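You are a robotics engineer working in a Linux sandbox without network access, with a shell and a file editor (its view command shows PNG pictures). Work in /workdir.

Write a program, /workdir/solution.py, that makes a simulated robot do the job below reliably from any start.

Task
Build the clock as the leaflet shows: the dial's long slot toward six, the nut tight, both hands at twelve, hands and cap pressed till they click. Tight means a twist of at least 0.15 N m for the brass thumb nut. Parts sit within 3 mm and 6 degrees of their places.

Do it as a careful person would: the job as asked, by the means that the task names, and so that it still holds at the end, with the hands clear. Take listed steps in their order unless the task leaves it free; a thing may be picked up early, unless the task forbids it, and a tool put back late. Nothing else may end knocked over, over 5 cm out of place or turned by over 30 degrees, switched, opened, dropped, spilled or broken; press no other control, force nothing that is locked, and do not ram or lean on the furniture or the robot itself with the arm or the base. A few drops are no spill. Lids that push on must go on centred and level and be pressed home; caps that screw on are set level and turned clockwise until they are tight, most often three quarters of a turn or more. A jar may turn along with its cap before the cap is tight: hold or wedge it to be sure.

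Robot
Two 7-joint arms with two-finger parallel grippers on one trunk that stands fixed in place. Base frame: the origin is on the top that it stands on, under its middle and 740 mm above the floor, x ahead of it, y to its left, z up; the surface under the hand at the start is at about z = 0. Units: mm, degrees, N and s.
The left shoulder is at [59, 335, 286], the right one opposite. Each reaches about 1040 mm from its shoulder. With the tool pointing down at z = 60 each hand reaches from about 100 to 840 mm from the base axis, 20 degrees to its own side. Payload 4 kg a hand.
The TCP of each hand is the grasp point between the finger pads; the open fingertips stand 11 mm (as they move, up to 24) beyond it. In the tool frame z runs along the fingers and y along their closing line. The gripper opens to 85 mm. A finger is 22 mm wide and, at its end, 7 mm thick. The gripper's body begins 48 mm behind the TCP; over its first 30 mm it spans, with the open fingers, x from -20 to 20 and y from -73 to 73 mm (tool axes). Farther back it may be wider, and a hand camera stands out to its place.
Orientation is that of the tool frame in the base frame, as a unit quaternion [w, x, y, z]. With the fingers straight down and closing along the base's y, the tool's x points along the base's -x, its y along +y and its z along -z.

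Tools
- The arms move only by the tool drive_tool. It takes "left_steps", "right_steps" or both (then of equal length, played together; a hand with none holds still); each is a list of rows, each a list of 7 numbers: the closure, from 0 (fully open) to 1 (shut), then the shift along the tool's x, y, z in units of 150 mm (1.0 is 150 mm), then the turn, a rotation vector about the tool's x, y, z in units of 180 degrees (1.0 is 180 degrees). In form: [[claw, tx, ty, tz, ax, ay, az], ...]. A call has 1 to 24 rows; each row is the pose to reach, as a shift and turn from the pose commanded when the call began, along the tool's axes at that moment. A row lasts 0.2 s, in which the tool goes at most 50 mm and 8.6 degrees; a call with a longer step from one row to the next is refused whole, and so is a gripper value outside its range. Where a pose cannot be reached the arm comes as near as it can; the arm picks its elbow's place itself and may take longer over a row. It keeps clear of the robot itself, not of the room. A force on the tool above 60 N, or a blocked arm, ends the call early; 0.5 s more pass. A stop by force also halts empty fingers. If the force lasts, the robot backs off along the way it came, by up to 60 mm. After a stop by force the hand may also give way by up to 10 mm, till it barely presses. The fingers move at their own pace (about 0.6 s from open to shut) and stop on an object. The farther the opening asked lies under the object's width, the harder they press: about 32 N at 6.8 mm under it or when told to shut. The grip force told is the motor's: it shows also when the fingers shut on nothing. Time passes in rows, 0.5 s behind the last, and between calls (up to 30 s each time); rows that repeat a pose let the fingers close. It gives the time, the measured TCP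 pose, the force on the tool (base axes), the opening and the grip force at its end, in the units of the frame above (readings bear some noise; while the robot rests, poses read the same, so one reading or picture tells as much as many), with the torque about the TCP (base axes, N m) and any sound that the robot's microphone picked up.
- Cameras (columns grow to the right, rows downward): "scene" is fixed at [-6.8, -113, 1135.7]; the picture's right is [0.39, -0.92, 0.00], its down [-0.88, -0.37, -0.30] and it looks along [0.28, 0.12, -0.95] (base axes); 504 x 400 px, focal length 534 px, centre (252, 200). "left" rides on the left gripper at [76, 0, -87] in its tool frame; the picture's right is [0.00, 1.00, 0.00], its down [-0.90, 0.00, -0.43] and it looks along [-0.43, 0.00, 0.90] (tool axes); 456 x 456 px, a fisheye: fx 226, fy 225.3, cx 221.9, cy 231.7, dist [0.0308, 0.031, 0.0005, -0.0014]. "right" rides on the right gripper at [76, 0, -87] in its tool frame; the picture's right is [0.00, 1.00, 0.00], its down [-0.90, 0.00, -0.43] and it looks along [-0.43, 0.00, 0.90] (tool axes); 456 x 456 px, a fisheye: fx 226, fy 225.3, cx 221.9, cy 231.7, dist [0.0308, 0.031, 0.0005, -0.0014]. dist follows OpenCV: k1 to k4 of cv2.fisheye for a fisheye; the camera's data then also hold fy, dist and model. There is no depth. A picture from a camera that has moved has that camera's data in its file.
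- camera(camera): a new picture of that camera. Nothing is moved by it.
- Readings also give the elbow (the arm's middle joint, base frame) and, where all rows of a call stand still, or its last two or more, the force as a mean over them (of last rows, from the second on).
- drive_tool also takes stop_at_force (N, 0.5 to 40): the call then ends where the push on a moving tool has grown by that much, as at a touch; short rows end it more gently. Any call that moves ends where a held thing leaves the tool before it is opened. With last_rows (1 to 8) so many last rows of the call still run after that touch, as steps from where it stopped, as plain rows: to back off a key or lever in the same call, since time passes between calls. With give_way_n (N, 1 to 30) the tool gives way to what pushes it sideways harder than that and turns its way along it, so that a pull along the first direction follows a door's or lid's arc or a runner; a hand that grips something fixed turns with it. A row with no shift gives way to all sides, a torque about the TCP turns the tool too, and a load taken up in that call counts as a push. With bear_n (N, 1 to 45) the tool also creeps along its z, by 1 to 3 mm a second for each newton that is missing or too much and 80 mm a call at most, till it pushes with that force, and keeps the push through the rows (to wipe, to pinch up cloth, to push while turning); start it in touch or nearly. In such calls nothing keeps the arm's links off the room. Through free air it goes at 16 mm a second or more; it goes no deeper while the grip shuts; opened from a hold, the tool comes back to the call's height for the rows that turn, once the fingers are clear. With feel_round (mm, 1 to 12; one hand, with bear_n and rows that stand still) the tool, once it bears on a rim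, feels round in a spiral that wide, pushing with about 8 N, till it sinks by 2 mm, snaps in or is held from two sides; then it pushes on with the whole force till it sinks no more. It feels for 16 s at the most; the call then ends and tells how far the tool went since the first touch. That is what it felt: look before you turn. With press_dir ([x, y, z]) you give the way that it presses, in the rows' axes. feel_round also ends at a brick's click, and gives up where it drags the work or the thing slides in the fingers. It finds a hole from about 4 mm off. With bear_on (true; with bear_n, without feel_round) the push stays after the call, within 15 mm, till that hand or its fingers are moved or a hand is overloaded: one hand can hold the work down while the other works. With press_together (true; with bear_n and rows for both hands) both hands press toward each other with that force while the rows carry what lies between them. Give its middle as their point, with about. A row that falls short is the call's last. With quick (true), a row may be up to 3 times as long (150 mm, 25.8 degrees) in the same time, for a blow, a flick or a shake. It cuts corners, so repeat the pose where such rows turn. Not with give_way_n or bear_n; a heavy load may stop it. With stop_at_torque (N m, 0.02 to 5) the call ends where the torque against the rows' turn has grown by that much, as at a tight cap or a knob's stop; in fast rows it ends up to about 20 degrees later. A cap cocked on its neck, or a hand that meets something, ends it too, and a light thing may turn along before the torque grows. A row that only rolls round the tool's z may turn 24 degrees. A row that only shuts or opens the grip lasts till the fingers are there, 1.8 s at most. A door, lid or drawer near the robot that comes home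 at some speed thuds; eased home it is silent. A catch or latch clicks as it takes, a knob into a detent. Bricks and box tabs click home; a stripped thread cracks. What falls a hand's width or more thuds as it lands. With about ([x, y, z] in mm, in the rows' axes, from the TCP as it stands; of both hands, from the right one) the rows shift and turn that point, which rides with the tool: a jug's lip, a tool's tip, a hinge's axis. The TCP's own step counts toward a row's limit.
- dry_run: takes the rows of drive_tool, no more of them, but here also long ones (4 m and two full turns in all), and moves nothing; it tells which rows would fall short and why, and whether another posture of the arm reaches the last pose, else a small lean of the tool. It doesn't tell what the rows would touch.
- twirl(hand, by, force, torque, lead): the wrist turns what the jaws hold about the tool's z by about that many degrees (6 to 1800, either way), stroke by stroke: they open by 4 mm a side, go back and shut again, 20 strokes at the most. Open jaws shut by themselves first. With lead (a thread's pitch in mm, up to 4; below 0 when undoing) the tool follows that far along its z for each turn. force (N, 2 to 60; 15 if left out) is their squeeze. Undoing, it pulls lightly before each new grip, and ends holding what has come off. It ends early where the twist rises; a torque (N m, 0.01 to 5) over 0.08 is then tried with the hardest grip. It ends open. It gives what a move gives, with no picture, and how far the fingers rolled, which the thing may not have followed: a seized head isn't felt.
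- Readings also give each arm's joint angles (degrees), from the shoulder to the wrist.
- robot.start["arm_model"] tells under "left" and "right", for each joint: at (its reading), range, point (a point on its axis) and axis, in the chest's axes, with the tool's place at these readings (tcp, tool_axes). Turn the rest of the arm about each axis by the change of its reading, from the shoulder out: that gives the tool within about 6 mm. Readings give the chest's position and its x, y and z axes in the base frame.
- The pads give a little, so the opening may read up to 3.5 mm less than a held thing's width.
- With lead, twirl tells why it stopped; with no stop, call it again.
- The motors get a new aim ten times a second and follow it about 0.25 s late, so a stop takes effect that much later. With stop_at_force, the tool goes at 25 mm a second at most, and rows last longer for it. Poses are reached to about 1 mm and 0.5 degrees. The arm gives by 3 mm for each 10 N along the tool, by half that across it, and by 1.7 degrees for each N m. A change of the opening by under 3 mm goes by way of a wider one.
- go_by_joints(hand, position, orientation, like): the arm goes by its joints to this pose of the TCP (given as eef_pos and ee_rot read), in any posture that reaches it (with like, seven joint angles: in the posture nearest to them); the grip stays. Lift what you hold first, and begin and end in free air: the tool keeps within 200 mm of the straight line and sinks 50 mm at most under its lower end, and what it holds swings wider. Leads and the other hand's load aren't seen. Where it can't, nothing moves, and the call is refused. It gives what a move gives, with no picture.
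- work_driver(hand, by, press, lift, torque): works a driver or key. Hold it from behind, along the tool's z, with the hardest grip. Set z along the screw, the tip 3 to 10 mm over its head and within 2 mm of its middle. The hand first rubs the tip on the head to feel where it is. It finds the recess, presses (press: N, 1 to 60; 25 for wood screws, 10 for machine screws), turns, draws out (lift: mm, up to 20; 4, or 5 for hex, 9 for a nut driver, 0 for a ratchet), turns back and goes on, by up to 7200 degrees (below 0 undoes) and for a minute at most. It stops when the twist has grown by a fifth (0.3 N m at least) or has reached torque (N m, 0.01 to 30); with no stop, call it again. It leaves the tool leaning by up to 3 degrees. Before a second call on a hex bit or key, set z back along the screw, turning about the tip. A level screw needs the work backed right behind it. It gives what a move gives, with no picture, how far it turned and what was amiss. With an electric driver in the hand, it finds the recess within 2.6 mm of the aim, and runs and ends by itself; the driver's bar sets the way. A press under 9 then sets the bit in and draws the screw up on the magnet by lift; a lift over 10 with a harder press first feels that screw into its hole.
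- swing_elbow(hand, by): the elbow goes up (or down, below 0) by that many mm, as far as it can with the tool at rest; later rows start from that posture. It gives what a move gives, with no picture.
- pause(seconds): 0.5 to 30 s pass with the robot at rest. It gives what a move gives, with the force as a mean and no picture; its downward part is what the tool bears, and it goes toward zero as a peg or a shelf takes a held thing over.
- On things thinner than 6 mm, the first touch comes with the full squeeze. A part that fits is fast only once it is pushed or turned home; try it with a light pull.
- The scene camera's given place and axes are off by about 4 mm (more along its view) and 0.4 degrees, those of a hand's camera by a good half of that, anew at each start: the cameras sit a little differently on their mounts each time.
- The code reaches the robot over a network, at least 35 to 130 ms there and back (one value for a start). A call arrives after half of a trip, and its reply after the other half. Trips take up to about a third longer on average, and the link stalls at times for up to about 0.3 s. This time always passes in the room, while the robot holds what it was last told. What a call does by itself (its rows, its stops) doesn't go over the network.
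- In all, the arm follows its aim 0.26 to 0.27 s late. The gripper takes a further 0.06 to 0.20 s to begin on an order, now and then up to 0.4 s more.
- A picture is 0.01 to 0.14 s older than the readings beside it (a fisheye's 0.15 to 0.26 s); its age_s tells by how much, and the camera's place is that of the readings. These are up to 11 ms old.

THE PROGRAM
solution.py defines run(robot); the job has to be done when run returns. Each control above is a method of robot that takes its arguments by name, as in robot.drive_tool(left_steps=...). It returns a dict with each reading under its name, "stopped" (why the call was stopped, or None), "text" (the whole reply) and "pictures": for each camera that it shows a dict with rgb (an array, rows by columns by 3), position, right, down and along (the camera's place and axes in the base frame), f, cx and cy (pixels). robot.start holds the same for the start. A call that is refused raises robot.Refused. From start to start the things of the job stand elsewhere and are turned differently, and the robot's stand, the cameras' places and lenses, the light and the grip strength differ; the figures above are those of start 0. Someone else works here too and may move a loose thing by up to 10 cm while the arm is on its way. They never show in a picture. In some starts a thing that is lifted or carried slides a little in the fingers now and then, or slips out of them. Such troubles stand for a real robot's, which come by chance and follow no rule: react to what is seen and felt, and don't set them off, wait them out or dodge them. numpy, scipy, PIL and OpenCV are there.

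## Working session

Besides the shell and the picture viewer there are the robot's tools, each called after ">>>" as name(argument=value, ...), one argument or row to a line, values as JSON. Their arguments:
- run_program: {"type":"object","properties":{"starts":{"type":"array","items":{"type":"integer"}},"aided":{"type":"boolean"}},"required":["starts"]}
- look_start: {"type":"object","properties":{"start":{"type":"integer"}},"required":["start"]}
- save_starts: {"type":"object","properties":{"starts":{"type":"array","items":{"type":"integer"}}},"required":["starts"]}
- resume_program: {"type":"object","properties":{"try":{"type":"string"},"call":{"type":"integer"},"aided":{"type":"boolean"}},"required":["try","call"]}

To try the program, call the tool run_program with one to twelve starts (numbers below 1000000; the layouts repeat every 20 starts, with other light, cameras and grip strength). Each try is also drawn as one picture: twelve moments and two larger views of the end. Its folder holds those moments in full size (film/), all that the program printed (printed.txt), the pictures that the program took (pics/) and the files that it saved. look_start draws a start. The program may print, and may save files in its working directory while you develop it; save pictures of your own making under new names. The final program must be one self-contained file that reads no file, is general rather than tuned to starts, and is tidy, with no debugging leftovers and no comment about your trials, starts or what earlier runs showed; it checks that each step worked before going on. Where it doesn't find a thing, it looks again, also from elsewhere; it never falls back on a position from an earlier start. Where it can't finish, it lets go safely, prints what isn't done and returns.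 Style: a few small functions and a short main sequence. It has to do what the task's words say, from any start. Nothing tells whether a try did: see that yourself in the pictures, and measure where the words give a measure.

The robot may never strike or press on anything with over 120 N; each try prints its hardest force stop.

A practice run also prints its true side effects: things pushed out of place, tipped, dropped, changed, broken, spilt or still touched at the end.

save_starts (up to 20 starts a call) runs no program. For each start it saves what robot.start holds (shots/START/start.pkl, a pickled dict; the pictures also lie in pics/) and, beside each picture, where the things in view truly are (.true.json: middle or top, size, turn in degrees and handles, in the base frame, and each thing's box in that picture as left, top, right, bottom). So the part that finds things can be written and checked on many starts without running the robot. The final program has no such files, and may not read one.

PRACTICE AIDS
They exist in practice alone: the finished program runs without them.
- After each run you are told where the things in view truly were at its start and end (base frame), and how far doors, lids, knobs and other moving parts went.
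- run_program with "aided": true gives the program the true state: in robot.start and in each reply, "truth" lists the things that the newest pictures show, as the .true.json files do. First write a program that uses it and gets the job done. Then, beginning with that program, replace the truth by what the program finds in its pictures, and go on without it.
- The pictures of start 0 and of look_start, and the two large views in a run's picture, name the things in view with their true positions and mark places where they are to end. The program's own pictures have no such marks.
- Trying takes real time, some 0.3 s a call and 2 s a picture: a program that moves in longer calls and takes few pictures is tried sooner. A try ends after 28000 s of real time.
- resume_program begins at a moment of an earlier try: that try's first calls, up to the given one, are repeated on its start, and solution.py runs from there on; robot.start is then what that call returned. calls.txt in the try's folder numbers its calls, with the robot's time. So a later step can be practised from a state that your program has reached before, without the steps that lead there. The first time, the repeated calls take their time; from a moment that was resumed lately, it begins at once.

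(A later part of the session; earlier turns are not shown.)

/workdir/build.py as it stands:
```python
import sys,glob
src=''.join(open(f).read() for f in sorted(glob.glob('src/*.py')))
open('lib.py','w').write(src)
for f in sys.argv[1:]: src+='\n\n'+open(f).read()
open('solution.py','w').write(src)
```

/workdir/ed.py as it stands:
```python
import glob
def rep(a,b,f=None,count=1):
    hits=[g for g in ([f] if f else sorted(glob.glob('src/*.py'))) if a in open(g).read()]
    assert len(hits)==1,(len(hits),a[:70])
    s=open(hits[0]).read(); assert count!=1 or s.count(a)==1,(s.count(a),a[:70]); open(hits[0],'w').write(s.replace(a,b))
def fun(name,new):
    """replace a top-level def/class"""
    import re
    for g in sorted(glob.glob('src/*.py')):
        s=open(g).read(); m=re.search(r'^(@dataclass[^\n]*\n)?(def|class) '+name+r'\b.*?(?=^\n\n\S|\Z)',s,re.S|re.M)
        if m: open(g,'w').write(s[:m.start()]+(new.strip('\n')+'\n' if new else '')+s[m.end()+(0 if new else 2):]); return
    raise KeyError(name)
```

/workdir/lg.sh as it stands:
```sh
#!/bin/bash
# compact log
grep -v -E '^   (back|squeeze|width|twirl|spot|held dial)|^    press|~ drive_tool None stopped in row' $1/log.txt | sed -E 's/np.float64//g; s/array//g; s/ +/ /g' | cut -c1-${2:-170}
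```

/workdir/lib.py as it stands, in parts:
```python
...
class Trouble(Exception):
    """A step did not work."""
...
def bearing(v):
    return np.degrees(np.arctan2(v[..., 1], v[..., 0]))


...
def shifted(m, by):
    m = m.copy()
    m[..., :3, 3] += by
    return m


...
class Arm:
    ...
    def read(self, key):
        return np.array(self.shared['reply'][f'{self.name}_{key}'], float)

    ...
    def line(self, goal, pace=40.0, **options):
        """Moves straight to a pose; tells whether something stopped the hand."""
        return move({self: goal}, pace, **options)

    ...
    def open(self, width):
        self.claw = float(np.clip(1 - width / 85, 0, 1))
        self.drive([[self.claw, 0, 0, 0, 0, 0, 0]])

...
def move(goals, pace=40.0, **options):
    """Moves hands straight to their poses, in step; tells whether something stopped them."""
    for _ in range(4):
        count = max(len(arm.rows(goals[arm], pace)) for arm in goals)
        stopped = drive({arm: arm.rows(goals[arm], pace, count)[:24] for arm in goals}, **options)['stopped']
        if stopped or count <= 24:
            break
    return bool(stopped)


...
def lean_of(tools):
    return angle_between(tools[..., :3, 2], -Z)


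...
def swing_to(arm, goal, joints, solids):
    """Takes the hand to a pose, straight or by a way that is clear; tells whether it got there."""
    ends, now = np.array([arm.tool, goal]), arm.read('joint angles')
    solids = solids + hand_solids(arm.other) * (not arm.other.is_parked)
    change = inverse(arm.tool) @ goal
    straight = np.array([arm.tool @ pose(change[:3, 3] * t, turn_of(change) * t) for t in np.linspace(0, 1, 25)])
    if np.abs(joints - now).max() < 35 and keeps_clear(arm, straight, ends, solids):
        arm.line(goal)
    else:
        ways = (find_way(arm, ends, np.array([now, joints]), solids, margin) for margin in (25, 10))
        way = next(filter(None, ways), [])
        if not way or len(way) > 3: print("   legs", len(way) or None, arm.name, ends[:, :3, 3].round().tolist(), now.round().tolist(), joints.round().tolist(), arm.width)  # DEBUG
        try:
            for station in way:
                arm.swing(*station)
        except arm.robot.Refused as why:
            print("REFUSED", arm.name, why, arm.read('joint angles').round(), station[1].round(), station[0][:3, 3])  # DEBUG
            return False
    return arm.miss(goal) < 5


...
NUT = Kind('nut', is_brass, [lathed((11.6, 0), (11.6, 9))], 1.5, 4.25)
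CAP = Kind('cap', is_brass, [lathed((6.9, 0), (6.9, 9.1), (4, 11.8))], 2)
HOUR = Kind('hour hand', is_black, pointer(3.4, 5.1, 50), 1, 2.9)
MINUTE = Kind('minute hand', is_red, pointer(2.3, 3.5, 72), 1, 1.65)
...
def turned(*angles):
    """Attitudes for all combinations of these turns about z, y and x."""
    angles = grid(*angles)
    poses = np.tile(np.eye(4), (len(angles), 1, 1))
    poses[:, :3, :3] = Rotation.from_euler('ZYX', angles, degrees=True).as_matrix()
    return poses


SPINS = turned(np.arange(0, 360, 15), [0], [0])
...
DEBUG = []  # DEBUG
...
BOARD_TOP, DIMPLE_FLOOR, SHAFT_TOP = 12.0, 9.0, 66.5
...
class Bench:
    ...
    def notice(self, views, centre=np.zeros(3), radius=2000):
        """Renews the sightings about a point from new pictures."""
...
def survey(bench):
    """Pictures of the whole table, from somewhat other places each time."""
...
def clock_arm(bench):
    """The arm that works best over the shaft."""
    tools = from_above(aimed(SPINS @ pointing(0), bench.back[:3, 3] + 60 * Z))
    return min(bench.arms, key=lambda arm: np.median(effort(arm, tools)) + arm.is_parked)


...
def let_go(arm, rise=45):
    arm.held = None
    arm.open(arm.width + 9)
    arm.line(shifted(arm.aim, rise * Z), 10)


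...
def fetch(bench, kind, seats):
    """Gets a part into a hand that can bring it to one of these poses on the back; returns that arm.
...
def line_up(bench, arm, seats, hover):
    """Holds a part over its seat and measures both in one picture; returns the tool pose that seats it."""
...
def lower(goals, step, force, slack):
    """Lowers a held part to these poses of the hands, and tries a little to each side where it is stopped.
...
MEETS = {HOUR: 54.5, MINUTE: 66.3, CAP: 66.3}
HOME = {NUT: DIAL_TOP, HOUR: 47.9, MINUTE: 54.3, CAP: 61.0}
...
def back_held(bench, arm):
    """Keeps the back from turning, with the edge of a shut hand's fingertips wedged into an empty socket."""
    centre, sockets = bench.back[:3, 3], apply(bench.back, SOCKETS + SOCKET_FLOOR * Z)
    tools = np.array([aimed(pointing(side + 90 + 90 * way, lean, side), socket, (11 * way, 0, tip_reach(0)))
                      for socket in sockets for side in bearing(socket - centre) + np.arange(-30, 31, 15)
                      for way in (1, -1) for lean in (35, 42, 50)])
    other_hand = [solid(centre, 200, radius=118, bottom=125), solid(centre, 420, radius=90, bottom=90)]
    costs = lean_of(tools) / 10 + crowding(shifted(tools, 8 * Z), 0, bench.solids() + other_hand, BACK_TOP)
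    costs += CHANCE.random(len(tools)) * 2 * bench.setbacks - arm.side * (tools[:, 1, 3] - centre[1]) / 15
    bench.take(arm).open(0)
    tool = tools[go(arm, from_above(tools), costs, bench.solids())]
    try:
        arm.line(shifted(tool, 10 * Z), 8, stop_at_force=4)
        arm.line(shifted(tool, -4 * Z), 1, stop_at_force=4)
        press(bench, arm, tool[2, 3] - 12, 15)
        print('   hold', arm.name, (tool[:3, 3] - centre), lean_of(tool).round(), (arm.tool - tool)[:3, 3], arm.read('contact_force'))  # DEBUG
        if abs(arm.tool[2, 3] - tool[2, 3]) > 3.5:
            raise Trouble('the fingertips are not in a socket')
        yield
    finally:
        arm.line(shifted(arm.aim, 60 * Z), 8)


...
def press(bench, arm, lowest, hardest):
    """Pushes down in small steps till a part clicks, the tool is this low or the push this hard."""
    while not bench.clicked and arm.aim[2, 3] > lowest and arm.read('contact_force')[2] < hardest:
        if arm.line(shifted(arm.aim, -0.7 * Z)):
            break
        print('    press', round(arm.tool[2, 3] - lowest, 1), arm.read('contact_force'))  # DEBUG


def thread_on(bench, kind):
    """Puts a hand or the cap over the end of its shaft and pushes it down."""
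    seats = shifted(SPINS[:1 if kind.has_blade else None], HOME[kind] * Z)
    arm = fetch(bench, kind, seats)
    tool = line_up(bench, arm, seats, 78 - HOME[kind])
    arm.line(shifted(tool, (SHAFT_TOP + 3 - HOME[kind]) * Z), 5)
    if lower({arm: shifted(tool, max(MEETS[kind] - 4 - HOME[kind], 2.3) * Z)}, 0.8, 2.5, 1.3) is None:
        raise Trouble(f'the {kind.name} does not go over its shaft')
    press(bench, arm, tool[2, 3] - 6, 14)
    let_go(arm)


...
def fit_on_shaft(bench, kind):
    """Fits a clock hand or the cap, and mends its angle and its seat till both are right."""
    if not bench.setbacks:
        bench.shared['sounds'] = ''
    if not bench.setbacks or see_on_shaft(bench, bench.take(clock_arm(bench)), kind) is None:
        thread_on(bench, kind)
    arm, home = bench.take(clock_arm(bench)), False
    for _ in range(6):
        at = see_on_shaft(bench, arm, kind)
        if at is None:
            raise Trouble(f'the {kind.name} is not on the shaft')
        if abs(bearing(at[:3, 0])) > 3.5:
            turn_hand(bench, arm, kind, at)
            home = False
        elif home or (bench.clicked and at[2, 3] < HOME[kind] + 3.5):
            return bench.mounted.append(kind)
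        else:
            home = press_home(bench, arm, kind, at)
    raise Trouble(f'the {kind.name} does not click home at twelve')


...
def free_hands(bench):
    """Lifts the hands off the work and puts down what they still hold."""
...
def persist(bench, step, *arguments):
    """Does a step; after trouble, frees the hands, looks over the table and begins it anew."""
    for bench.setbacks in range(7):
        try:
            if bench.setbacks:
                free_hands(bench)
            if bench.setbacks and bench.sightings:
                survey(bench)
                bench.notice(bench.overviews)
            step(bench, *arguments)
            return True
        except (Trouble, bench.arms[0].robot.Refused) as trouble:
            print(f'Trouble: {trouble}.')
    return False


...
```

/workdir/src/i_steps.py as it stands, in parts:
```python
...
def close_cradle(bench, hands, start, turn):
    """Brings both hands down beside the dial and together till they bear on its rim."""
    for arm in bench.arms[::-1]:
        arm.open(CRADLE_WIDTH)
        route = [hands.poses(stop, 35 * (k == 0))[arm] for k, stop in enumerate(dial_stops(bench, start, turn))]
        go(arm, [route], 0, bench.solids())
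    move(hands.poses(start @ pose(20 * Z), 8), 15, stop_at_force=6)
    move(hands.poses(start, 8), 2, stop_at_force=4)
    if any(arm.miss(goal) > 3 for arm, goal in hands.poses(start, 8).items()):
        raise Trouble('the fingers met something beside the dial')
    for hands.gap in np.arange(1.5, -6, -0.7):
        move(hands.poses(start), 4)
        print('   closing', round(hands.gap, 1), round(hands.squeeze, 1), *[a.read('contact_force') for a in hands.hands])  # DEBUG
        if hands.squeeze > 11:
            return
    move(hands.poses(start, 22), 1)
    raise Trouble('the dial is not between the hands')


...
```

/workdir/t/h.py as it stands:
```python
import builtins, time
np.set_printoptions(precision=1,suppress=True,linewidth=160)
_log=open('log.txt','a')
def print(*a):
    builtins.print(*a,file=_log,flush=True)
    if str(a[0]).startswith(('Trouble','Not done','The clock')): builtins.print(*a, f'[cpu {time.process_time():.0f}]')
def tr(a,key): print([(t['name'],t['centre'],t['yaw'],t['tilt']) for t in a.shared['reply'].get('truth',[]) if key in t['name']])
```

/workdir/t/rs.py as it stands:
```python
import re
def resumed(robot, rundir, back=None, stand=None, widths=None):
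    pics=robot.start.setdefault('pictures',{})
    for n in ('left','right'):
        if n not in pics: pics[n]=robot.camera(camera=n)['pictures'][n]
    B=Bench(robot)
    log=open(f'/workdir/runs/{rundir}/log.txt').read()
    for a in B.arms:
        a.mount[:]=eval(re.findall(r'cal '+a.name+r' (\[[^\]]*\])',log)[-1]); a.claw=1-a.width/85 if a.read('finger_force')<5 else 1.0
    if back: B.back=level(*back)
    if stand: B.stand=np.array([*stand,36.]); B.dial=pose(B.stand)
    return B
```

```bash
cd /workdir && sed -i 's/np.arange(1.5, -6, -0.7)/np.arange(1.5, -8, -0.7)/' src/i_steps.py; for s in 83 89 91 92; do echo == $s; bash lg.sh runs/045_start$s 230 | grep -B7 -A6 Trouble | head -44; done
```

```text
== 83
REFUSED right it found no way there; nothing moved [ 1. 36. 73. 138. -24. 53. -119.] [-32. 26. -60. 133. 5. 55. -6.] [ 187.9 -233. 147.4]
REFUSED right it found no way there; nothing moved [ 1. 36. 73. 138. -24. 53. -119.] [-43. 35. -71. 122. 17. 61. 16.] [ 285.4 -239.7 159.3]
REFUSED right it found no way there; nothing moved [ 1. 36. 73. 138. -24. 53. -119.] [-39. 33. -75. 114. 13. 67. 17.] [ 305.1 -199.8 203. ]
REFUSED right it found no way there; nothing moved [ 1. 36. 73. 138. -24. 53. -119.] [-39. 31. -50. 126. 14. 58. 15.] [ 255.7 -303.5 125.1]
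REFUSED right it found no way there; nothing moved [ 1. 36. 73. 138. -24. 53. -119.] [-47. 34. -46. 121. 19. 61. 29.] [ 282.5 -378.5 116.3]
REFUSED right it found no way there; nothing moved [ 1. 36. 73. 138. -24. 53. -119.] [-29. 29. -53. 121. 7. 62. 6.] [ 264.1 -235.6 155.2]
REFUSED right it found no way there; nothing moved [ 1. 36. 73. 138. -24. 53. -119.] [-30. 27. -55. 108. 5. 74. 18.] [ 324.5 -226.2 215.2]
Trouble: the right hand cannot get there.
 down right [210. 0. 1.5] tilt 0.0 lean 24.0
 on shaft hour hand [ 1.3 -1.6 41.6] 65.9 0.31 0.27
 saw hour hand right [202. -18. 10.] (([211.7, -0. , 0.7]), (0.0)) [(0.0, 0.96, 0.83)]
 pick right lean 0.0 yaw 88.0 cost 4.7
 held hour hand [-0.7 1. 0. ] [-0. -0. 0.3] 0.94
 lower [0. 0.] -0.0 (([ 0.3, -0.8]), ([-1.3, -0.3, -1.2]))
== 89
 lower [-2.2 -0.9] 9.3 (([-2.3, -1.3]), ([-0.3, -0.5, 0.7]))
 lower [-1.7 -1.7] 9.4 (([-1.5, -1.9]), ([-0.8, -0.1, 0. ]))
 lower [-0.9 -2.2] 9.0 (([-0.8, -2.2]), ([-0.2, 0. , 0.4]))
 lower [-0. -2.4] 8.9 (([-0.2, -2.4]), ([ 0.8, -0.3, 1.2]))
 lower [ 0.9 -2.2] 8.8 (([ 0.8, -2.3]), ([-0.1, 0.3, 1.3]))
 lower [ 1.7 -1.7] 8.8 (([ 1.7, -2. ]), ([0.5, 0.3, 0.3]))
 lower [ 2.2 -0.9] 9.1 (([ 1.7, -1.4]), ([-0.2, 0.4, 0.5]))
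Trouble: the cap does not go over its shaft.
 down right [210. -20. 1.5] tilt 0.0 lean 0.0
 on shaft cap [-2.9 -0.8 52.2] 0.0 0.42 0.3
 saw cap right [205. -23. 10.] (([204.6, -21.3, -0.8]), (0.0)) [(0.0, 0.96, 0.8)]
 pick right lean 0.0 yaw 105.0 cost 0.3
 held cap [-0. 1.2 0. ] [0. 0. 0.] 1.0
 lower [0. 0.] 0.5 (([ 0.5, -0.2]), ([0.2, 0.1, 0.2]))
== 91
 spin -3.2 -0.22078173328836215 [-0.1 0.7 4.1]
 spun [-1.2 0. 5. ] [ 0.1 -0. 0. ]
 dial [349.6 -81. 34. ] -0.3 0.1 0.88
== done the long slot toward six 204.3
 saw nut right [ 464. -283. 10.] (([ 461.7, -286. , 12.2]), (0.0)) [(0.0, 0.91, 0.86)]
 pick right lean 0.0 yaw -15.0 cost 0.1
 ~ go_by_joints None stopped (right hand): the held thing left the tool; the commanded pose
Trouble: the nut slipped in the fingers.
 on shaft nut [ 1.2 -2.1 50.7] -0.0 0.35 0.01
 saw nut right [ 371. -109. 44.] (([ 371. , -108.1, 37.7]), (0.0)) [(0.0, 0.94, 0.77)]
 pick right lean 0.0 yaw -45.0 cost 0.5
 held nut [-0.2 -0.4 -0. ] [-0. -0. -0.] 0.79
 lower [0. 0.] 0.5 (([0. , 0.1]), ([-0.5, 0.1, 0.2]))
 on shaft nut [ 0. -0.2 45.3] 0.0 0.94 0.75
--
 pick right lean 0.0 yaw 75.0 cost 7.6
 held green bead [-0.4 0.6 0. ] [ 0. -0. 0.] 0.52
 lower [0. 0.] -0.4 (([-0.3, -0.6]), ([ 0.2, 0.6, -0.5]))
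 socket 11 [1. 0.] 0.79
== done the green bead at 11 1142.7
 saw hour hand right [ 319. -562. 10.] (([ 340. , -562.5, 0.7]), (0.0)) [(0.0, 0.9, 0.83)]
 pick right lean 0.0 yaw -19.0 cost 0.3
Trouble: the hour hand is not in the fingers.
 on shaft hour hand [ 2.3 0.7 41.2] -69.5 0.41 0.29
 saw hour hand right [ 240. -539. 10.] (([ 259.7, -542.7, 2. ]), (0.0)) [(0.0, 0.83, 0.77), (5.0, 0.88, 0.81), (176.0, 0.86, 0.78), (21.0, 0.74, 0.74)]
 pick right lean 0.0 yaw -5.0 cost 0.0
 held hour hand [-0.7 -0.8 0. ] [ 0. 0. -12.1] 0.93
 lower [0. 0.] 0.2 (([-0.1, 0.1]), ([-0.8, 0.4, 0.1]))
 ~ drive_tool snap None
== 92
 pick left lean 0.0 yaw -15.0 cost 4.1
 held green bead [ 1.1 -1. 0. ] [ 0. -0. 0.] 0.94
 lower [0. 0.] 0.6 (([ 0.6, -0.3]), ([-0.9, 0.2, 3.8]))
 socket 7 [0. 0.] 0.75
== done the green bead at 7 1047.7
 saw green bead left [147. -83. 10.] (([147.6, -82.7, 1.5]), (0.0)) [(0.0, 0.81, 0.79), (177.0, 0.84, 0.76), (58.0, 0.65, 0.7), (52.0, 0.59, 0.68)]
 pick left lean 0.0 yaw 135.0 cost 4.1
Trouble: the green bead is not in the fingers.
 socket 8 [-3. -3.] 0.38
 socket 8 [3. 2.] 0.38
 socket 8 [ 8. -8.] 0.24
 saw green bead left [192. 261. 10.] (([192.5, 261.5, 0.7]), (0.0)) [(0.0, 0.92, 0.81)]
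 pick right lean 12.0 yaw -165.0 cost 8.0
 held green bead [ 0.8 0.2 -0.2] [-0. -0. 0.] 0.92
```

```bash
cd /workdir && bash lg.sh runs/045_start83 260 | grep -B14 'Trouble' | head -8; echo; bash lg.sh runs/045_start89 200 | grep -A12 'done the minute'; grep -n -B3 Trouble runs/045_start92/log.txt runs/045_start91/log.txt | cut -c1-150; bash lg.sh runs/045_start92 200 | grep -A40 Trouble | grep -E 'saw|done'; grep -c REFUSED runs/045_*/log.txt
```

```text
 held green bead [-1.9 -1.8 -0.4] [-0. 0. -0.] 0.63
 lower [0. 0.] 0.6 (([0.8, 0.3]), ([ 0.4, 0. , -0.2]))
 socket 11 [0. 1.] 0.82
== done the green bead at 11 1024.1
 saw hour hand right [ 146. -460. 10.] (([ 125.6, -471.1, 0.4]), (0.0)) [(0.0, 0.98, 0.81)]
 pick right lean 24.0 yaw -32.0 cost 12.9
REFUSED right it found no way there; nothing moved [ 1. 36. 73. 138. -24. 53. -119.] [-30. 24. -65. 119. 1. 66. 5.] [ 246.1 -183.1 204.4]
REFUSED right it found no way there; nothing moved [ 1. 36. 73. 138. -24. 53. -119.] [-32. 26. -60. 133. 5. 55. -6.] [ 187.9 -233. 147.4]

== done the minute hand 1150.5
 saw cap right [ 318. -510. 10.] (([ 314.6, -509.6, 11.8]), (0.0)) [(0.0, 0.96, 0.86)]
 pick right lean 0.0 yaw 15.0 cost 0.0
 held cap [ 5.9 0.8 -0. ] [-0. -0. 0.] 0.6
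 lower [0. 0.] 9.0 (([ 0.2, -0.3]), ([-0.2, 0. , 0.2]))
 lower [0.8 0. ] 9.3 (([0.9, 0.9]), ([0.9, 0.5, 0.8]))
 lower [0.4 0.7] 9.4 (([0.4, 0.6]), ([-0.8, -0.3, 1. ]))
 lower [-0.4 0.7] 9.4 (([-0.4, 0.2]), ([ 0.1, -0.2, 0.7]))
 lower [-0.8 0. ] 9.1 (([ 0.2, -0.7]), ([ 0.4, 0.7, -0.3]))
 lower [-0.4 -0.7] 9.3 (([-0.5, -0.7]), ([0.3, 0.2, 0.6]))
 lower [ 0.4 -0.7] 8.9 (([ 0.5, -0.9]), ([-0.1, 0. , -0.1]))
 lower [1.6 0. ] 9.1 (([ 0.5, -0.3]), ([ 0. , -0.9, 1. ]))
 lower [1.4 0.8] 9.3 (([1.4, 1. ]), ([0.3, 0. , 0.5]))
runs/045_start92/log.txt-163-   saw green bead left [147. -83.  10.] (array([147.6, -82.7,   1.5]), np.float64(0.0)) [(0.0, 0.81, 0.79), (177.0, 0.84,
runs/045_start92/log.txt-164-   pick left lean 0.0 yaw 135.0 cost 4.1
runs/045_start92/log.txt-165-   width 0.0 17.6
runs/045_start92/log.txt:166:Trouble: the green bead is not in the fingers.
--
runs/045_start91/log.txt-36-   pick right lean 0.0 yaw -15.0 cost 0.1
runs/045_start91/log.txt-37-   width 23.6 23.2
runs/045_start91/log.txt-38-     ~ go_by_joints None stopped (right hand): the held thing left the tool; the commanded pose
runs/045_start91/log.txt:39:Trouble: the nut slipped in the fingers.
--
runs/045_start91/log.txt-207-   saw hour hand right [ 319. -562.   10.] (array([ 340. , -562.5,    0.7]), np.float64(0.0)) [(0.0, 0.9, 0.83)]
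runs/045_start91/log.txt-208-   pick right lean 0.0 yaw -19.0 cost 0.3
runs/045_start91/log.txt-209-   width 0.0 16.0
runs/045_start91/log.txt:210:Trouble: the hour hand is not in the fingers.
 saw green bead left [192. 261. 10.] (([192.5, 261.5, 0.7]), (0.0)) [(0.0, 0.92, 0.81)]
== done the green bead at 8 1167.3
 saw green bead right [ 148. -169. 10.] (([ 149.8, -168.9, 0.3]), (0.0)) [(0.0, 0.89, 0.81)]
== done the green bead at 10 1210.9
 saw green bead left [489. 227. 10.] (([492.7, 232.1, 1. ]), (0.0)) [(0.0, 0.71, 0.74), (17.0, 0.62, 0.75), (179.0, 0.71, 0.71), (54.0, 0.59, 0.71)]
== done the green bead at 11 1249.1
 saw hour hand right [ 355. -470. 10.] (([ 370.7, -486.8, 1. ]), (0.0)) [(0.0, 0.96, 0.78)]
== done the hour hand 1326.9
 saw minute hand right [ 342. -252. 10.] (([ 316.1, -253.3, 12. ]), (0.0)) [(0.0, 0.99, 0.92)]
== done the minute hand 1389.7
 saw cap right [ 280. -417. 10.] (([ 283. , -418.7, 11.3]), (0.0)) [(0.0, 0.8, 0.88), (30.0, 0.77, 0.85), (178.0, 0.81, 0.84), (31.0, 0.68, 0.84)]
runs/045_start80/log.txt:0
runs/045_start81/log.txt:0
runs/045_start83/log.txt:9
runs/045_start84/log.txt:0
runs/045_start87/log.txt:0
runs/045_start89/log.txt:0
runs/045_start91/log.txt:0
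runs/045_start92/log.txt:0
runs/045_start95/log.txt:0
```

```bash
cd /workdir && cat > fin.sh <<'EOF'
#!/bin/bash
# closing facts of each try of a run, and a montage of the last pictures
for r in runs/$1_*; do echo "$(basename $r) $(grep -E 'on shaft (hour|minute|cap)|snap|pop|thud|crack' $r/log.txt | sed -E 's/ +/ /g; s/on shaft //; s/~ [a-z_]+ //; s/ None//; s/ hand//; s/ [0-9.]+ [0-9.]+$//' | tr -d '\n' | cut -c1-330)"; done
python3 - $1 <<'P'
import sys,glob
from PIL import Image,ImageDraw
rs=sorted(glob.glob(f'runs/{sys.argv[1]}_*')); W=Image.new('RGB',(4*330,330*((len(rs)+3)//4)))
for k,r in enumerate(rs):
    f=sorted(glob.glob(r+'/pics/*t.png'),key=lambda p:int(p.split('/')[-1].split('_')[0]))[-1]
    im=Image.open(f).convert('RGB').crop((40,0,416,376)).resize((330,330),Image.LANCZOS); ImageDraw.Draw(im).text((3,3),r[5:],fill='yellow'); W.paste(im,(k%4*330,k//4*330))
W.save('v/fin.png')
P
EOF
bash fin.sh 045
```

```text
045_start80  snap hour [ 0.2 0. 48.2] 0.8 snap minute [ 0.3 -0.2 54.1] -0.2 snap cap [ 0.1 -0.4 61.6] 0.0
045_start81  snap hour [ 0.3 0.2 49.6] -0.4 snap minute [ 0.2 0.1 55.7] -0.1 snap cap [-0.4 0.2 61.3] -0.0
045_start83  hour [ 1.3 -1.6 41.6] 65.9 snap hour [ 0.2 0.2 48.6] -0.3 snap minute [ 0.2 0.1 53.9] 0.1 snap cap [ 0.4 -0.2 61.1] 0.0
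045_start84  snap hour [-0.3 -0.2 47.7] 0.2 snap minute [-0.9 0.1 51.5] 0.7 snap cap [-0.5 -0.3 61.6] -0.0
045_start87  snap hour [ 0.3 -0. 47.7] -0.2 snap minute [ 0.3 -0.1 55. ] 0.1 snap cap [ 0.2 -0. 61.8] -0.0
045_start89  snap hour [ 0.4 0.4 47.2] -0.6 snap minute [ 0.1 -0.2 54.8] 0.1 cap [-2.9 -0.8 52.2] 0.0 snap cap [ 0.3 0.7 57.7] 0.0
045_start91  hour [ 2.3 0.7 41.2] -69.5 snap hour [ 0.1 -0.2 48.5] 1.0 snap minute [-0.1 -0. 54.5] -0.1 snap cap [ 0.2 0.1 60.5] 0.0
045_start92  snap hour [ 0.7 0. 47.9] 0.2 snap minute [ 0.3 -0. 54.9] 0.2 snap cap [ 0.8 0.1 62. ] 0.0
045_start95 
```

View /workdir/v/fin.png

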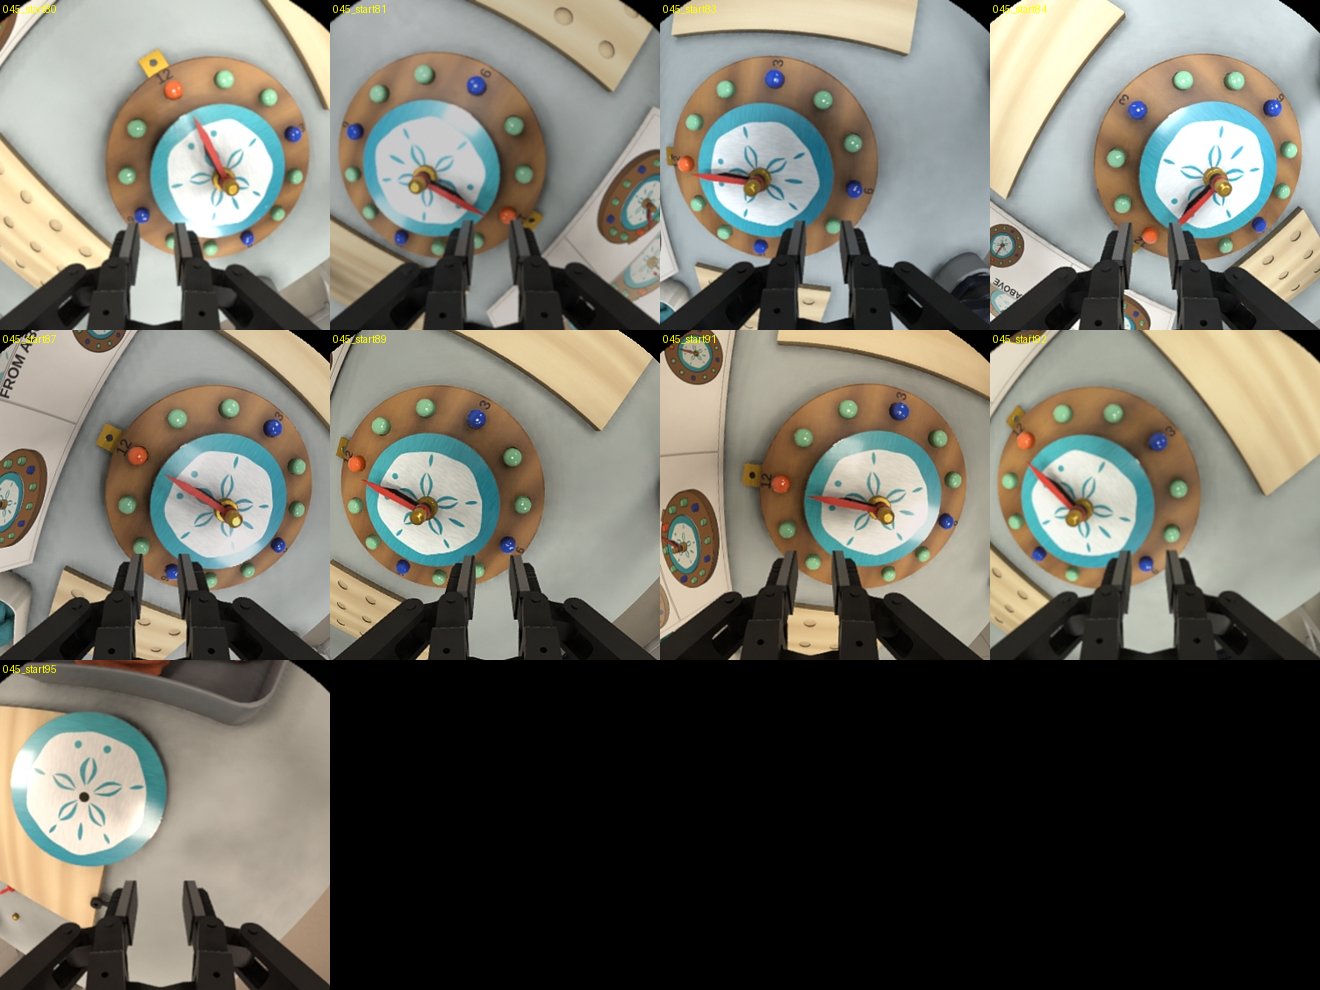

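```bash
cd /workdir && cat > /tmp/e.py <<'EOF'
exec(open('ed.py').read())
rep("""station[0][:3, 3])  # DEBUG
            return False
""","""station[0][:3, 3])  # DEBUG
            arm.line(shifted(arm.aim, np.clip(220 - arm.aim[2, 3], 0, 40) * Z), stop_at_force=6)
            return False
""")
rep("""        press(bench, arm, tool[2, 3] - 12, 15)
        print('   hold', arm.name, (tool[:3, 3] - centre), lean_of(tool).round(), (arm.tool - tool)[:3, 3], arm.read('contact_force'))  # DEBUG
        if abs(arm.tool[2, 3] - tool[2, 3]) > 3.5:
            raise Trouble('the fingertips are not in a socket')
""","""        print('   hold', arm.name, (tool[:3, 3] - centre), lean_of(tool).round(), (arm.tool - tool)[:3, 3], arm.read('contact_force'))  # DEBUG
        if abs(arm.tool[2, 3] - tool[2, 3]) > 3:
            raise Trouble('the fingertips are not in a socket')
        press(bench, arm, tool[2, 3] - 12, 15)
""")
rep("except (Trouble, bench.arms[0].robot.Refused) as trouble:","except (Trouble, bench.arms[0].robot.Refused, ValueError, cv2.error) as trouble:")
EOF
python3 -c "exec(open('/tmp/e.py').read())"; cat > t/e47.py <<'EOF'
def run(robot):
    B=resumed(robot,'035_start65',(301.3,-46.5,0.3),(363,-345)); B.dial_is_on=True; B.mounted.append(NUT); a=min(B.arms,key=lambda a:a.tool[2,3])
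    def T():
        r=robot.camera(camera=clock_arm(B).name); return [(t['name'].split()[1],t['centre'],t['yaw'],t['tilt']) for t in r['truth'] if t['name'].split()[-1] in('back','hand','cap')]
    a.line(shifted(a.aim,50*Z)); survey(B); B.notice(B.overviews)
    for kind,off in ((HOUR,35),(MINUTE,-9),(CAP,0)):
        B.setbacks=0; B.shared['sounds']=''
        seats = shifted(turned([off],[0],[0]) if kind.has_blade else SPINS, HOME[kind] * Z)
        arm = fetch(B, kind, seats)
        tool = line_up(B, arm, seats, 78 - HOME[kind])
        arm.line(shifted(tool, (SHAFT_TOP + 3 - HOME[kind]) * Z), 5)
        lower({arm: shifted(tool, max(MEETS[kind] - 4 - HOME[kind], 2.3) * Z)}, 0.8, 2.5, 1.3)
        let_go(arm); print('left loose',T(),B.shared['sounds'].strip())
        B.setbacks=1
        try: fit_on_shaft(B,kind)
        except Trouble as e: print('Trouble',e); free_hands(B)
        print('==',T(),B.shared['reply']['time'])
EOF
python3 build.py t/h.py t/rs.py t/e47.py
```

```text
(no output)
```

>>> resume_program(
  try="035_start65",
  call=150,
  aided=true,
)

```text
start 65: the program ran to its end; ended at 866 s after 253 calls; force stops 0; side effects: none; picture: runs/047_start65/film.png
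truly, at the start (base frame, mm): oak clock back middle [314.0, -46.0, 33.0], turned -90.0 degrees; orange glass bead middle [141.0, 257.0, 10.0], turned 162.0 degrees; green glass bead middle [266.0, 383.0, 10.0], turned 86.0 degrees; green glass bead middle [152.0, 307.0, 10.0], turned -87.0 degrees; blue glass bead middle [468.0, 160.0, 9.0], turned -109.0 degrees; green glass bead middle [154.0, 373.0, 10.0], turned -138.0 degrees; green glass bead middle [362.0, 442.0, 10.0], turned 63.0 degrees; blue glass bead middle [417.0, 398.0, 10.0], turned 68.0 degrees; green glass bead middle [369.0, 387.0, 10.0], turned -175.0 degrees; green glass bead middle [141.0, 136.0, 10.0], turned -57.0 degrees; blue glass bead middle [275.0, 120.0, 10.0], turned 93.0 degrees; green glass bead middle [146.0, 73.0, 10.0], turned -81.0 degrees; green glass bead middle [159.0, 198.0, 10.0], turned -90.0 degrees; sand dollar dial middle [363.0, -345.0, 38.0], turned -90.0 degrees; brass thumb nut middle [292.0, -259.0, 17.0], turned 22.0 degrees; short hour hand middle [250.0, -396.0, 15.0], turned -164.0 degrees
truly, at the end (base frame, mm): oak clock back middle [311.0, -41.0, 33.0], turned -90.0 degrees; orange glass bead middle [141.0, 257.0, 10.0], turned 162.0 degrees; green glass bead middle [266.0, 383.0, 10.0], turned 86.0 degrees; green glass bead middle [152.0, 307.0, 10.0], turned -87.0 degrees; blue glass bead middle [468.0, 160.0, 9.0], turned -109.0 degrees; green glass bead middle [154.0, 373.0, 10.0], turned -138.0 degrees; green glass bead middle [362.0, 442.0, 10.0], turned 63.0 degrees; blue glass bead middle [417.0, 398.0, 10.0], turned 68.0 degrees; green glass bead middle [369.0, 387.0, 10.0], turned -175.0 degrees; green glass bead middle [141.0, 136.0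, 10.0], turned -57.0 degrees; blue glass bead middle [275.0, 120.0, 10.0], turned 93.0 degrees; green glass bead middle [146.0, 73.0, 10.0], turned -81.0 degrees; green glass bead middle [159.0, 198.0, 10.0], turned -90.0 degrees; sand dollar dial middle [299.0, -41.0, 36.0], turned -90.0 degrees; brass thumb nut middle [299.0, -41.0, 42.0], turned 55.0 degrees; short hour hand middle [320.0, -40.0, 51.0], turned -87.0 degrees
```

```bash
cd /workdir && grep -v '^   back' runs/047_start65/log.txt | sed -E 's/array|np.float64//g; s/ +/ /g' | cut -c1-220
```

```text
 saw hour hand right [ 248. -392. 10.] (([ 244.2, -375.1, 11.9]), (0.0)) [(0.0, 0.93, 0.84)]
 pick right lean 24.0 yaw 122.0 cost 7.9
 width 15.7 16.0
 held hour hand [-0.1 0.9 0.1] [ 0. -0. 0.6] 0.94
 ~ drive_tool None stopped in row 23 (right hand): the force on the tool changed by as mu
 lower [0. 0.] 9.7 (([-0.5, -0.3]), ([-0.1, -1.9, 0.1]))
 ~ drive_tool None stopped in row 23 (right hand): the force on the tool changed by as mu
 lower [0.8 0. ] 3.8 (([ 0.7, -0.8]), ([-1. , 0. , 0.3]))
 ~ drive_tool None stopped in row 8 (right hand): the force on the tool changed by as muc
 lower [0.4 0.7] 3.6 (([ 0.2, -0.1]), ([-0.3, -1.5, 1. ]))
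 ~ drive_tool None stopped in row 5 (right hand): the force on the tool changed by as muc
 lower [-0.4 0.7] 4.0 (([-0.6, -0.1]), ([-0.2, -2.1, 0. ]))
 ~ drive_tool None stopped in row 10 (right hand): the force on the tool changed by as mu
 lower [-0.8 0. ] 3.8 (([-1. , -0.4]), ([ 0.4, -0.2, 0.4]))
 ~ drive_tool None stopped in row 11 (right hand): the force on the tool changed by as mu
 lower [-0.4 -0.7] 1.8 (([-0.2, -1.3]), ([ 0.1, -0.8, 0.6]))
 ~ drive_tool None stopped in row 5 (right hand): the force on the tool changed by as muc
 lower [ 0.4 -0.7] 3.7 (([ 0.8, -1. ]), ([ 0.1, -0.1, 0.8]))
 ~ drive_tool None stopped in row 10 (right hand): the force on the tool changed by as mu
 lower [1.6 0. ] 3.6 (([ 1.1, -0.9]), ([-0.5, 0.2, 1.4]))
 ~ drive_tool None stopped in row 9 (right hand): the force on the tool changed by as muc
 lower [1.4 0.8] 3.7 (([1.4, 0.5]), ([ 0.7, -0.5, 0.1]))
 ~ drive_tool None stopped in row 8 (right hand): the force on the tool changed by as muc
 lower [0.8 1.4] 3.7 (([1. , 0.5]), ([-0.2, 0. , 0.7]))
 ~ drive_tool None stopped in row 8 (right hand): the force on the tool changed by as muc
 lower [0. 1.6] 3.7 (([0.2, 0.8]), ([-0.6, -1. , 1.8]))
 ~ drive_tool None stopped in row 7 (right hand): the force on the tool changed by as muc
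 lower [-0.8 1.4] 3.5 (([0. , 0.7]), ([ 0.8, -1.8, 0.8]))
 ~ drive_tool None stopped in row 10 (right hand): the force on the tool changed by as mu
 lower [-1.4 0.8] 3.8 (([-1. , 0.4]), ([ 1.2, -0.4, 0.8]))
 ~ drive_tool None stopped in row 7 (right hand): the force on the tool changed by as muc
 lower [-1.6 0. ] 3.7 (([-1.1, -0.1]), ([ 0.5, -0.1, -0.9]))
 ~ drive_tool None stopped in row 8 (right hand): the force on the tool changed by as muc
 lower [-1.4 -0.8] 3.8 (([-1.2, -1. ]), ([-0.3, 0.2, 0.1]))
 ~ drive_tool None stopped in row 14 (right hand): the force on the tool changed by as mu
 lower [-0.8 -1.4] 1.4 (([-0.1, -0.6]), ([ 1.2, 0.7, -0.3]))
 ~ drive_tool None stopped in row 5 (right hand): the force on the tool changed by as muc
 lower [-0. -1.6] 3.7 (([ 0.2, -1.5]), ([-0.2, -0.5, 0.9]))
 ~ drive_tool None stopped in row 7 (right hand): the force on the tool changed by as muc
 lower [ 0.8 -1.4] 3.4 (([ 1. , -1.3]), ([ 0.9, -0.4, -0.3]))
 ~ drive_tool None stopped in row 9 (right hand): the force on the tool changed by as muc
 lower [ 1.4 -0.8] 3.4 (([ 1.4, -0.7]), ([ 0.9, -1.1, 1.3]))
 lower [0. 0.] 0.7 (([ 0.2, -0. ]), ([ 0.3, -2.1, 0.6]))
left loose [('clock', [314.0, -45.0, 33.0], -90.0, 0), ('hour', [318.0, -32.0, 51.0], -53.0, 5)] 
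 on shaft hour hand [-1.1 0.6 46.3] 34.9 0.61 0.61
 on shaft hour hand [-0.4 -0.1 46.6] 34.6 0.62 0.61
 on shaft hour hand [ 0.6 -0.9 47.4] 3.4 0.59 0.59
 press 13.1 [ 0.7 -0.5 0. ]
 press 13.2 [-0.2 -0.1 0.5]
 press 12.0 [-0.6 1.4 0. ]
 press 11.0 [0.8 1. 0.3]
 press 10.7 [ 0.4 -0.6 2.5]
 press 10.7 [-0.1 0.3 2. ]
 ~ drive_tool snap None
 press 9.9 [ 0.6 -0.4 0.1]
 on shaft hour hand [-1. 0.7 46.5] 3.1 0.82 0.61
== [('clock', [312.0, -44.0, 33.0], -90.0, 0), ('hour', [321.0, -42.0, 51.0], -87.0, 0)] 672.1
 saw minute hand right [ 83. -223. 10.] (([ 105.8, -214.7, -0.3]), (0.0)) [(0.0, 1.0, 0.84)]
 pick left lean 24.0 yaw 7.0 cost 7.9
 width 15.2 16.0
 held minute hand [ 0.7 -0. 0.3] [-0. 0. 0.2] 0.84
 lower [0. 0.] 0.5 (([-0.2, -0.1]), ([-0.5, 0. , -0.1]))
left loose [('clock', [312.0, -44.0, 33.0], -90.0, 0), ('hour', [321.0, -42.0, 51.0], -87.0, 0), ('minute', [331.0, -48.0, 57.0], -99.0, 4)] 
 on shaft minute hand [-0.1 0.6 54.6] -9.6 0.58 0.73
 on shaft minute hand [ 0.4 0.6 54. ] -9.1 0.66 0.73
 on shaft minute hand [-0.9 1.1 51.6] -2.1 0.6 0.7
 press 12.7 [1.1 0.1 0.6]
 press 13.0 [-0.3 -0.1 -0.5]
 press 11.7 [-0.1 -0.7 0.5]
 press 11.8 [-0.4 -0.7 -0.3]
 press 11.5 [-1. -0.7 1.9]
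 press 11.3 [-0.9 0.1 3.9]
 press 11.3 [-0.5 0.2 5.6]
 press 11.3 [-1.3 0.4 4.4]
 press 11.3 [-0.5 0.4 7.5]
 press 11.3 [-1.4 0.9 8.9]
 ~ drive_tool snap None
 press 10.9 [0.4 1.8 9.3]
 ~ drive_tool None stopped in row 4 (left hand): the held thing left the tool; the comman
 on shaft minute hand [ 0.2 -0.1 55. ] -1.1 0.88 0.71
== [('clock', [311.0, -41.0, 33.0], -90.0, 0), ('hour', [320.0, -40.0, 51.0], -87.0, 0), ('minute', [331.0, -42.0, 58.0], -91.0, 0)] 785.9
 saw cap right [ 207. -325. 10.] (([ 209.7, -328.2, 12.5]), (0.0)) [(0.0, 0.97, 0.87)]
 pick left lean 12.0 yaw 30.0 cost 3.8
 width 14.0 13.8
 held cap [ 1.4 -0.3 0.2] [-0. 0. 0.] 0.95
 lower [0. 0.] -0.0 (([-0. , -0.1]), ([-0.2, 0.3, -1. ]))
left loose [('clock', [311.0, -41.0, 33.0], -90.0, 0), ('hour', [320.0, -40.0, 51.0], -87.0, 0)] 
 on shaft cap [-0.2 -0.4 61.6] 0.0 0.89 0.58
 on shaft cap [-0. 0.1 61.6] -0.0 0.85 0.58
 press 14.0 [-0.2 0. -0.8]
 press 12.9 [ 0.1 -0.8 0.1]
 press 12.9 [-0.5 0.2 0.5]
 press 11.8 [ 0.3 -0.4 -0.9]
 press 11.2 [0.8 0.1 1.2]
 press 10.9 [-0.2 0.7 1.8]
 press 10.9 [-1.2 0.8 2.2]
 press 10.7 [0.2 0.2 4.5]
 press 10.7 [-0.1 0.1 4.3]
 press 10.7 [-0.8 2. 6.4]
 press 10.7 [-1.1 0.2 6.7]
 press 10.5 [-0.4 1.4 8.3]
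 ~ drive_tool snap None
 press 9.4 [-0.9 0.8 8.4]
 on shaft cap [ 0.1 -0.1 60.5] 0.0 0.86 0.59
== [('clock', [311.0, -41.0, 33.0], -90.0, 0), ('hour', [320.0, -40.0, 51.0], -87.0, 0)] 865.9
```

```bash
cd /workdir && cat > /tmp/e.py <<'EOF'
exec(open('ed.py').read())
rep("""    if lower({arm: shifted(tool, max(MEETS[kind] - 4 - HOME[kind], 2.3) * Z)}, 0.8, 2.5, 1.3) is None:
""","""    depth = min(MEETS[kind] - HOME[kind] - 2.3, 4)
    if lower({arm: shifted(tool, (MEETS[kind] - HOME[kind] - depth) * Z)}, 0.8, 2.5, depth - 1.8) is None:
""")
rep("""        if stopped or count <= 24:
            break
""","""        only_parted = 'left the tool' in str(stopped) and not any(arm.held for arm in goals)
        if (stopped or count <= 24) and not only_parted:
            break
""")
rep("if abs(bearing(at[:3, 0])) > 3.5:","if abs(bearing(at[:3, 0])) > 3:")
EOF
python3 -c "exec(open('/tmp/e.py').read())"; cat > build.py <<'EOF'
import sys,glob,re
src=''.join(open(f).read() for f in sorted(glob.glob('src/*.py')))
open('lib.py','w').write(src)
if sys.argv[1:]==['final']: src=''.join(l for l in src.splitlines(True) if '# DEBUG' not in l)
else:
    for f in sys.argv[1:]: src+='\n\n'+open(f).read()
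open('solution.py','w').write(src)
EOF
python3 build.py t/h.py; rm -rf runs/02[0-9]_*/pics runs/01[0-9]_*/pics
```

```text
(no output)
```

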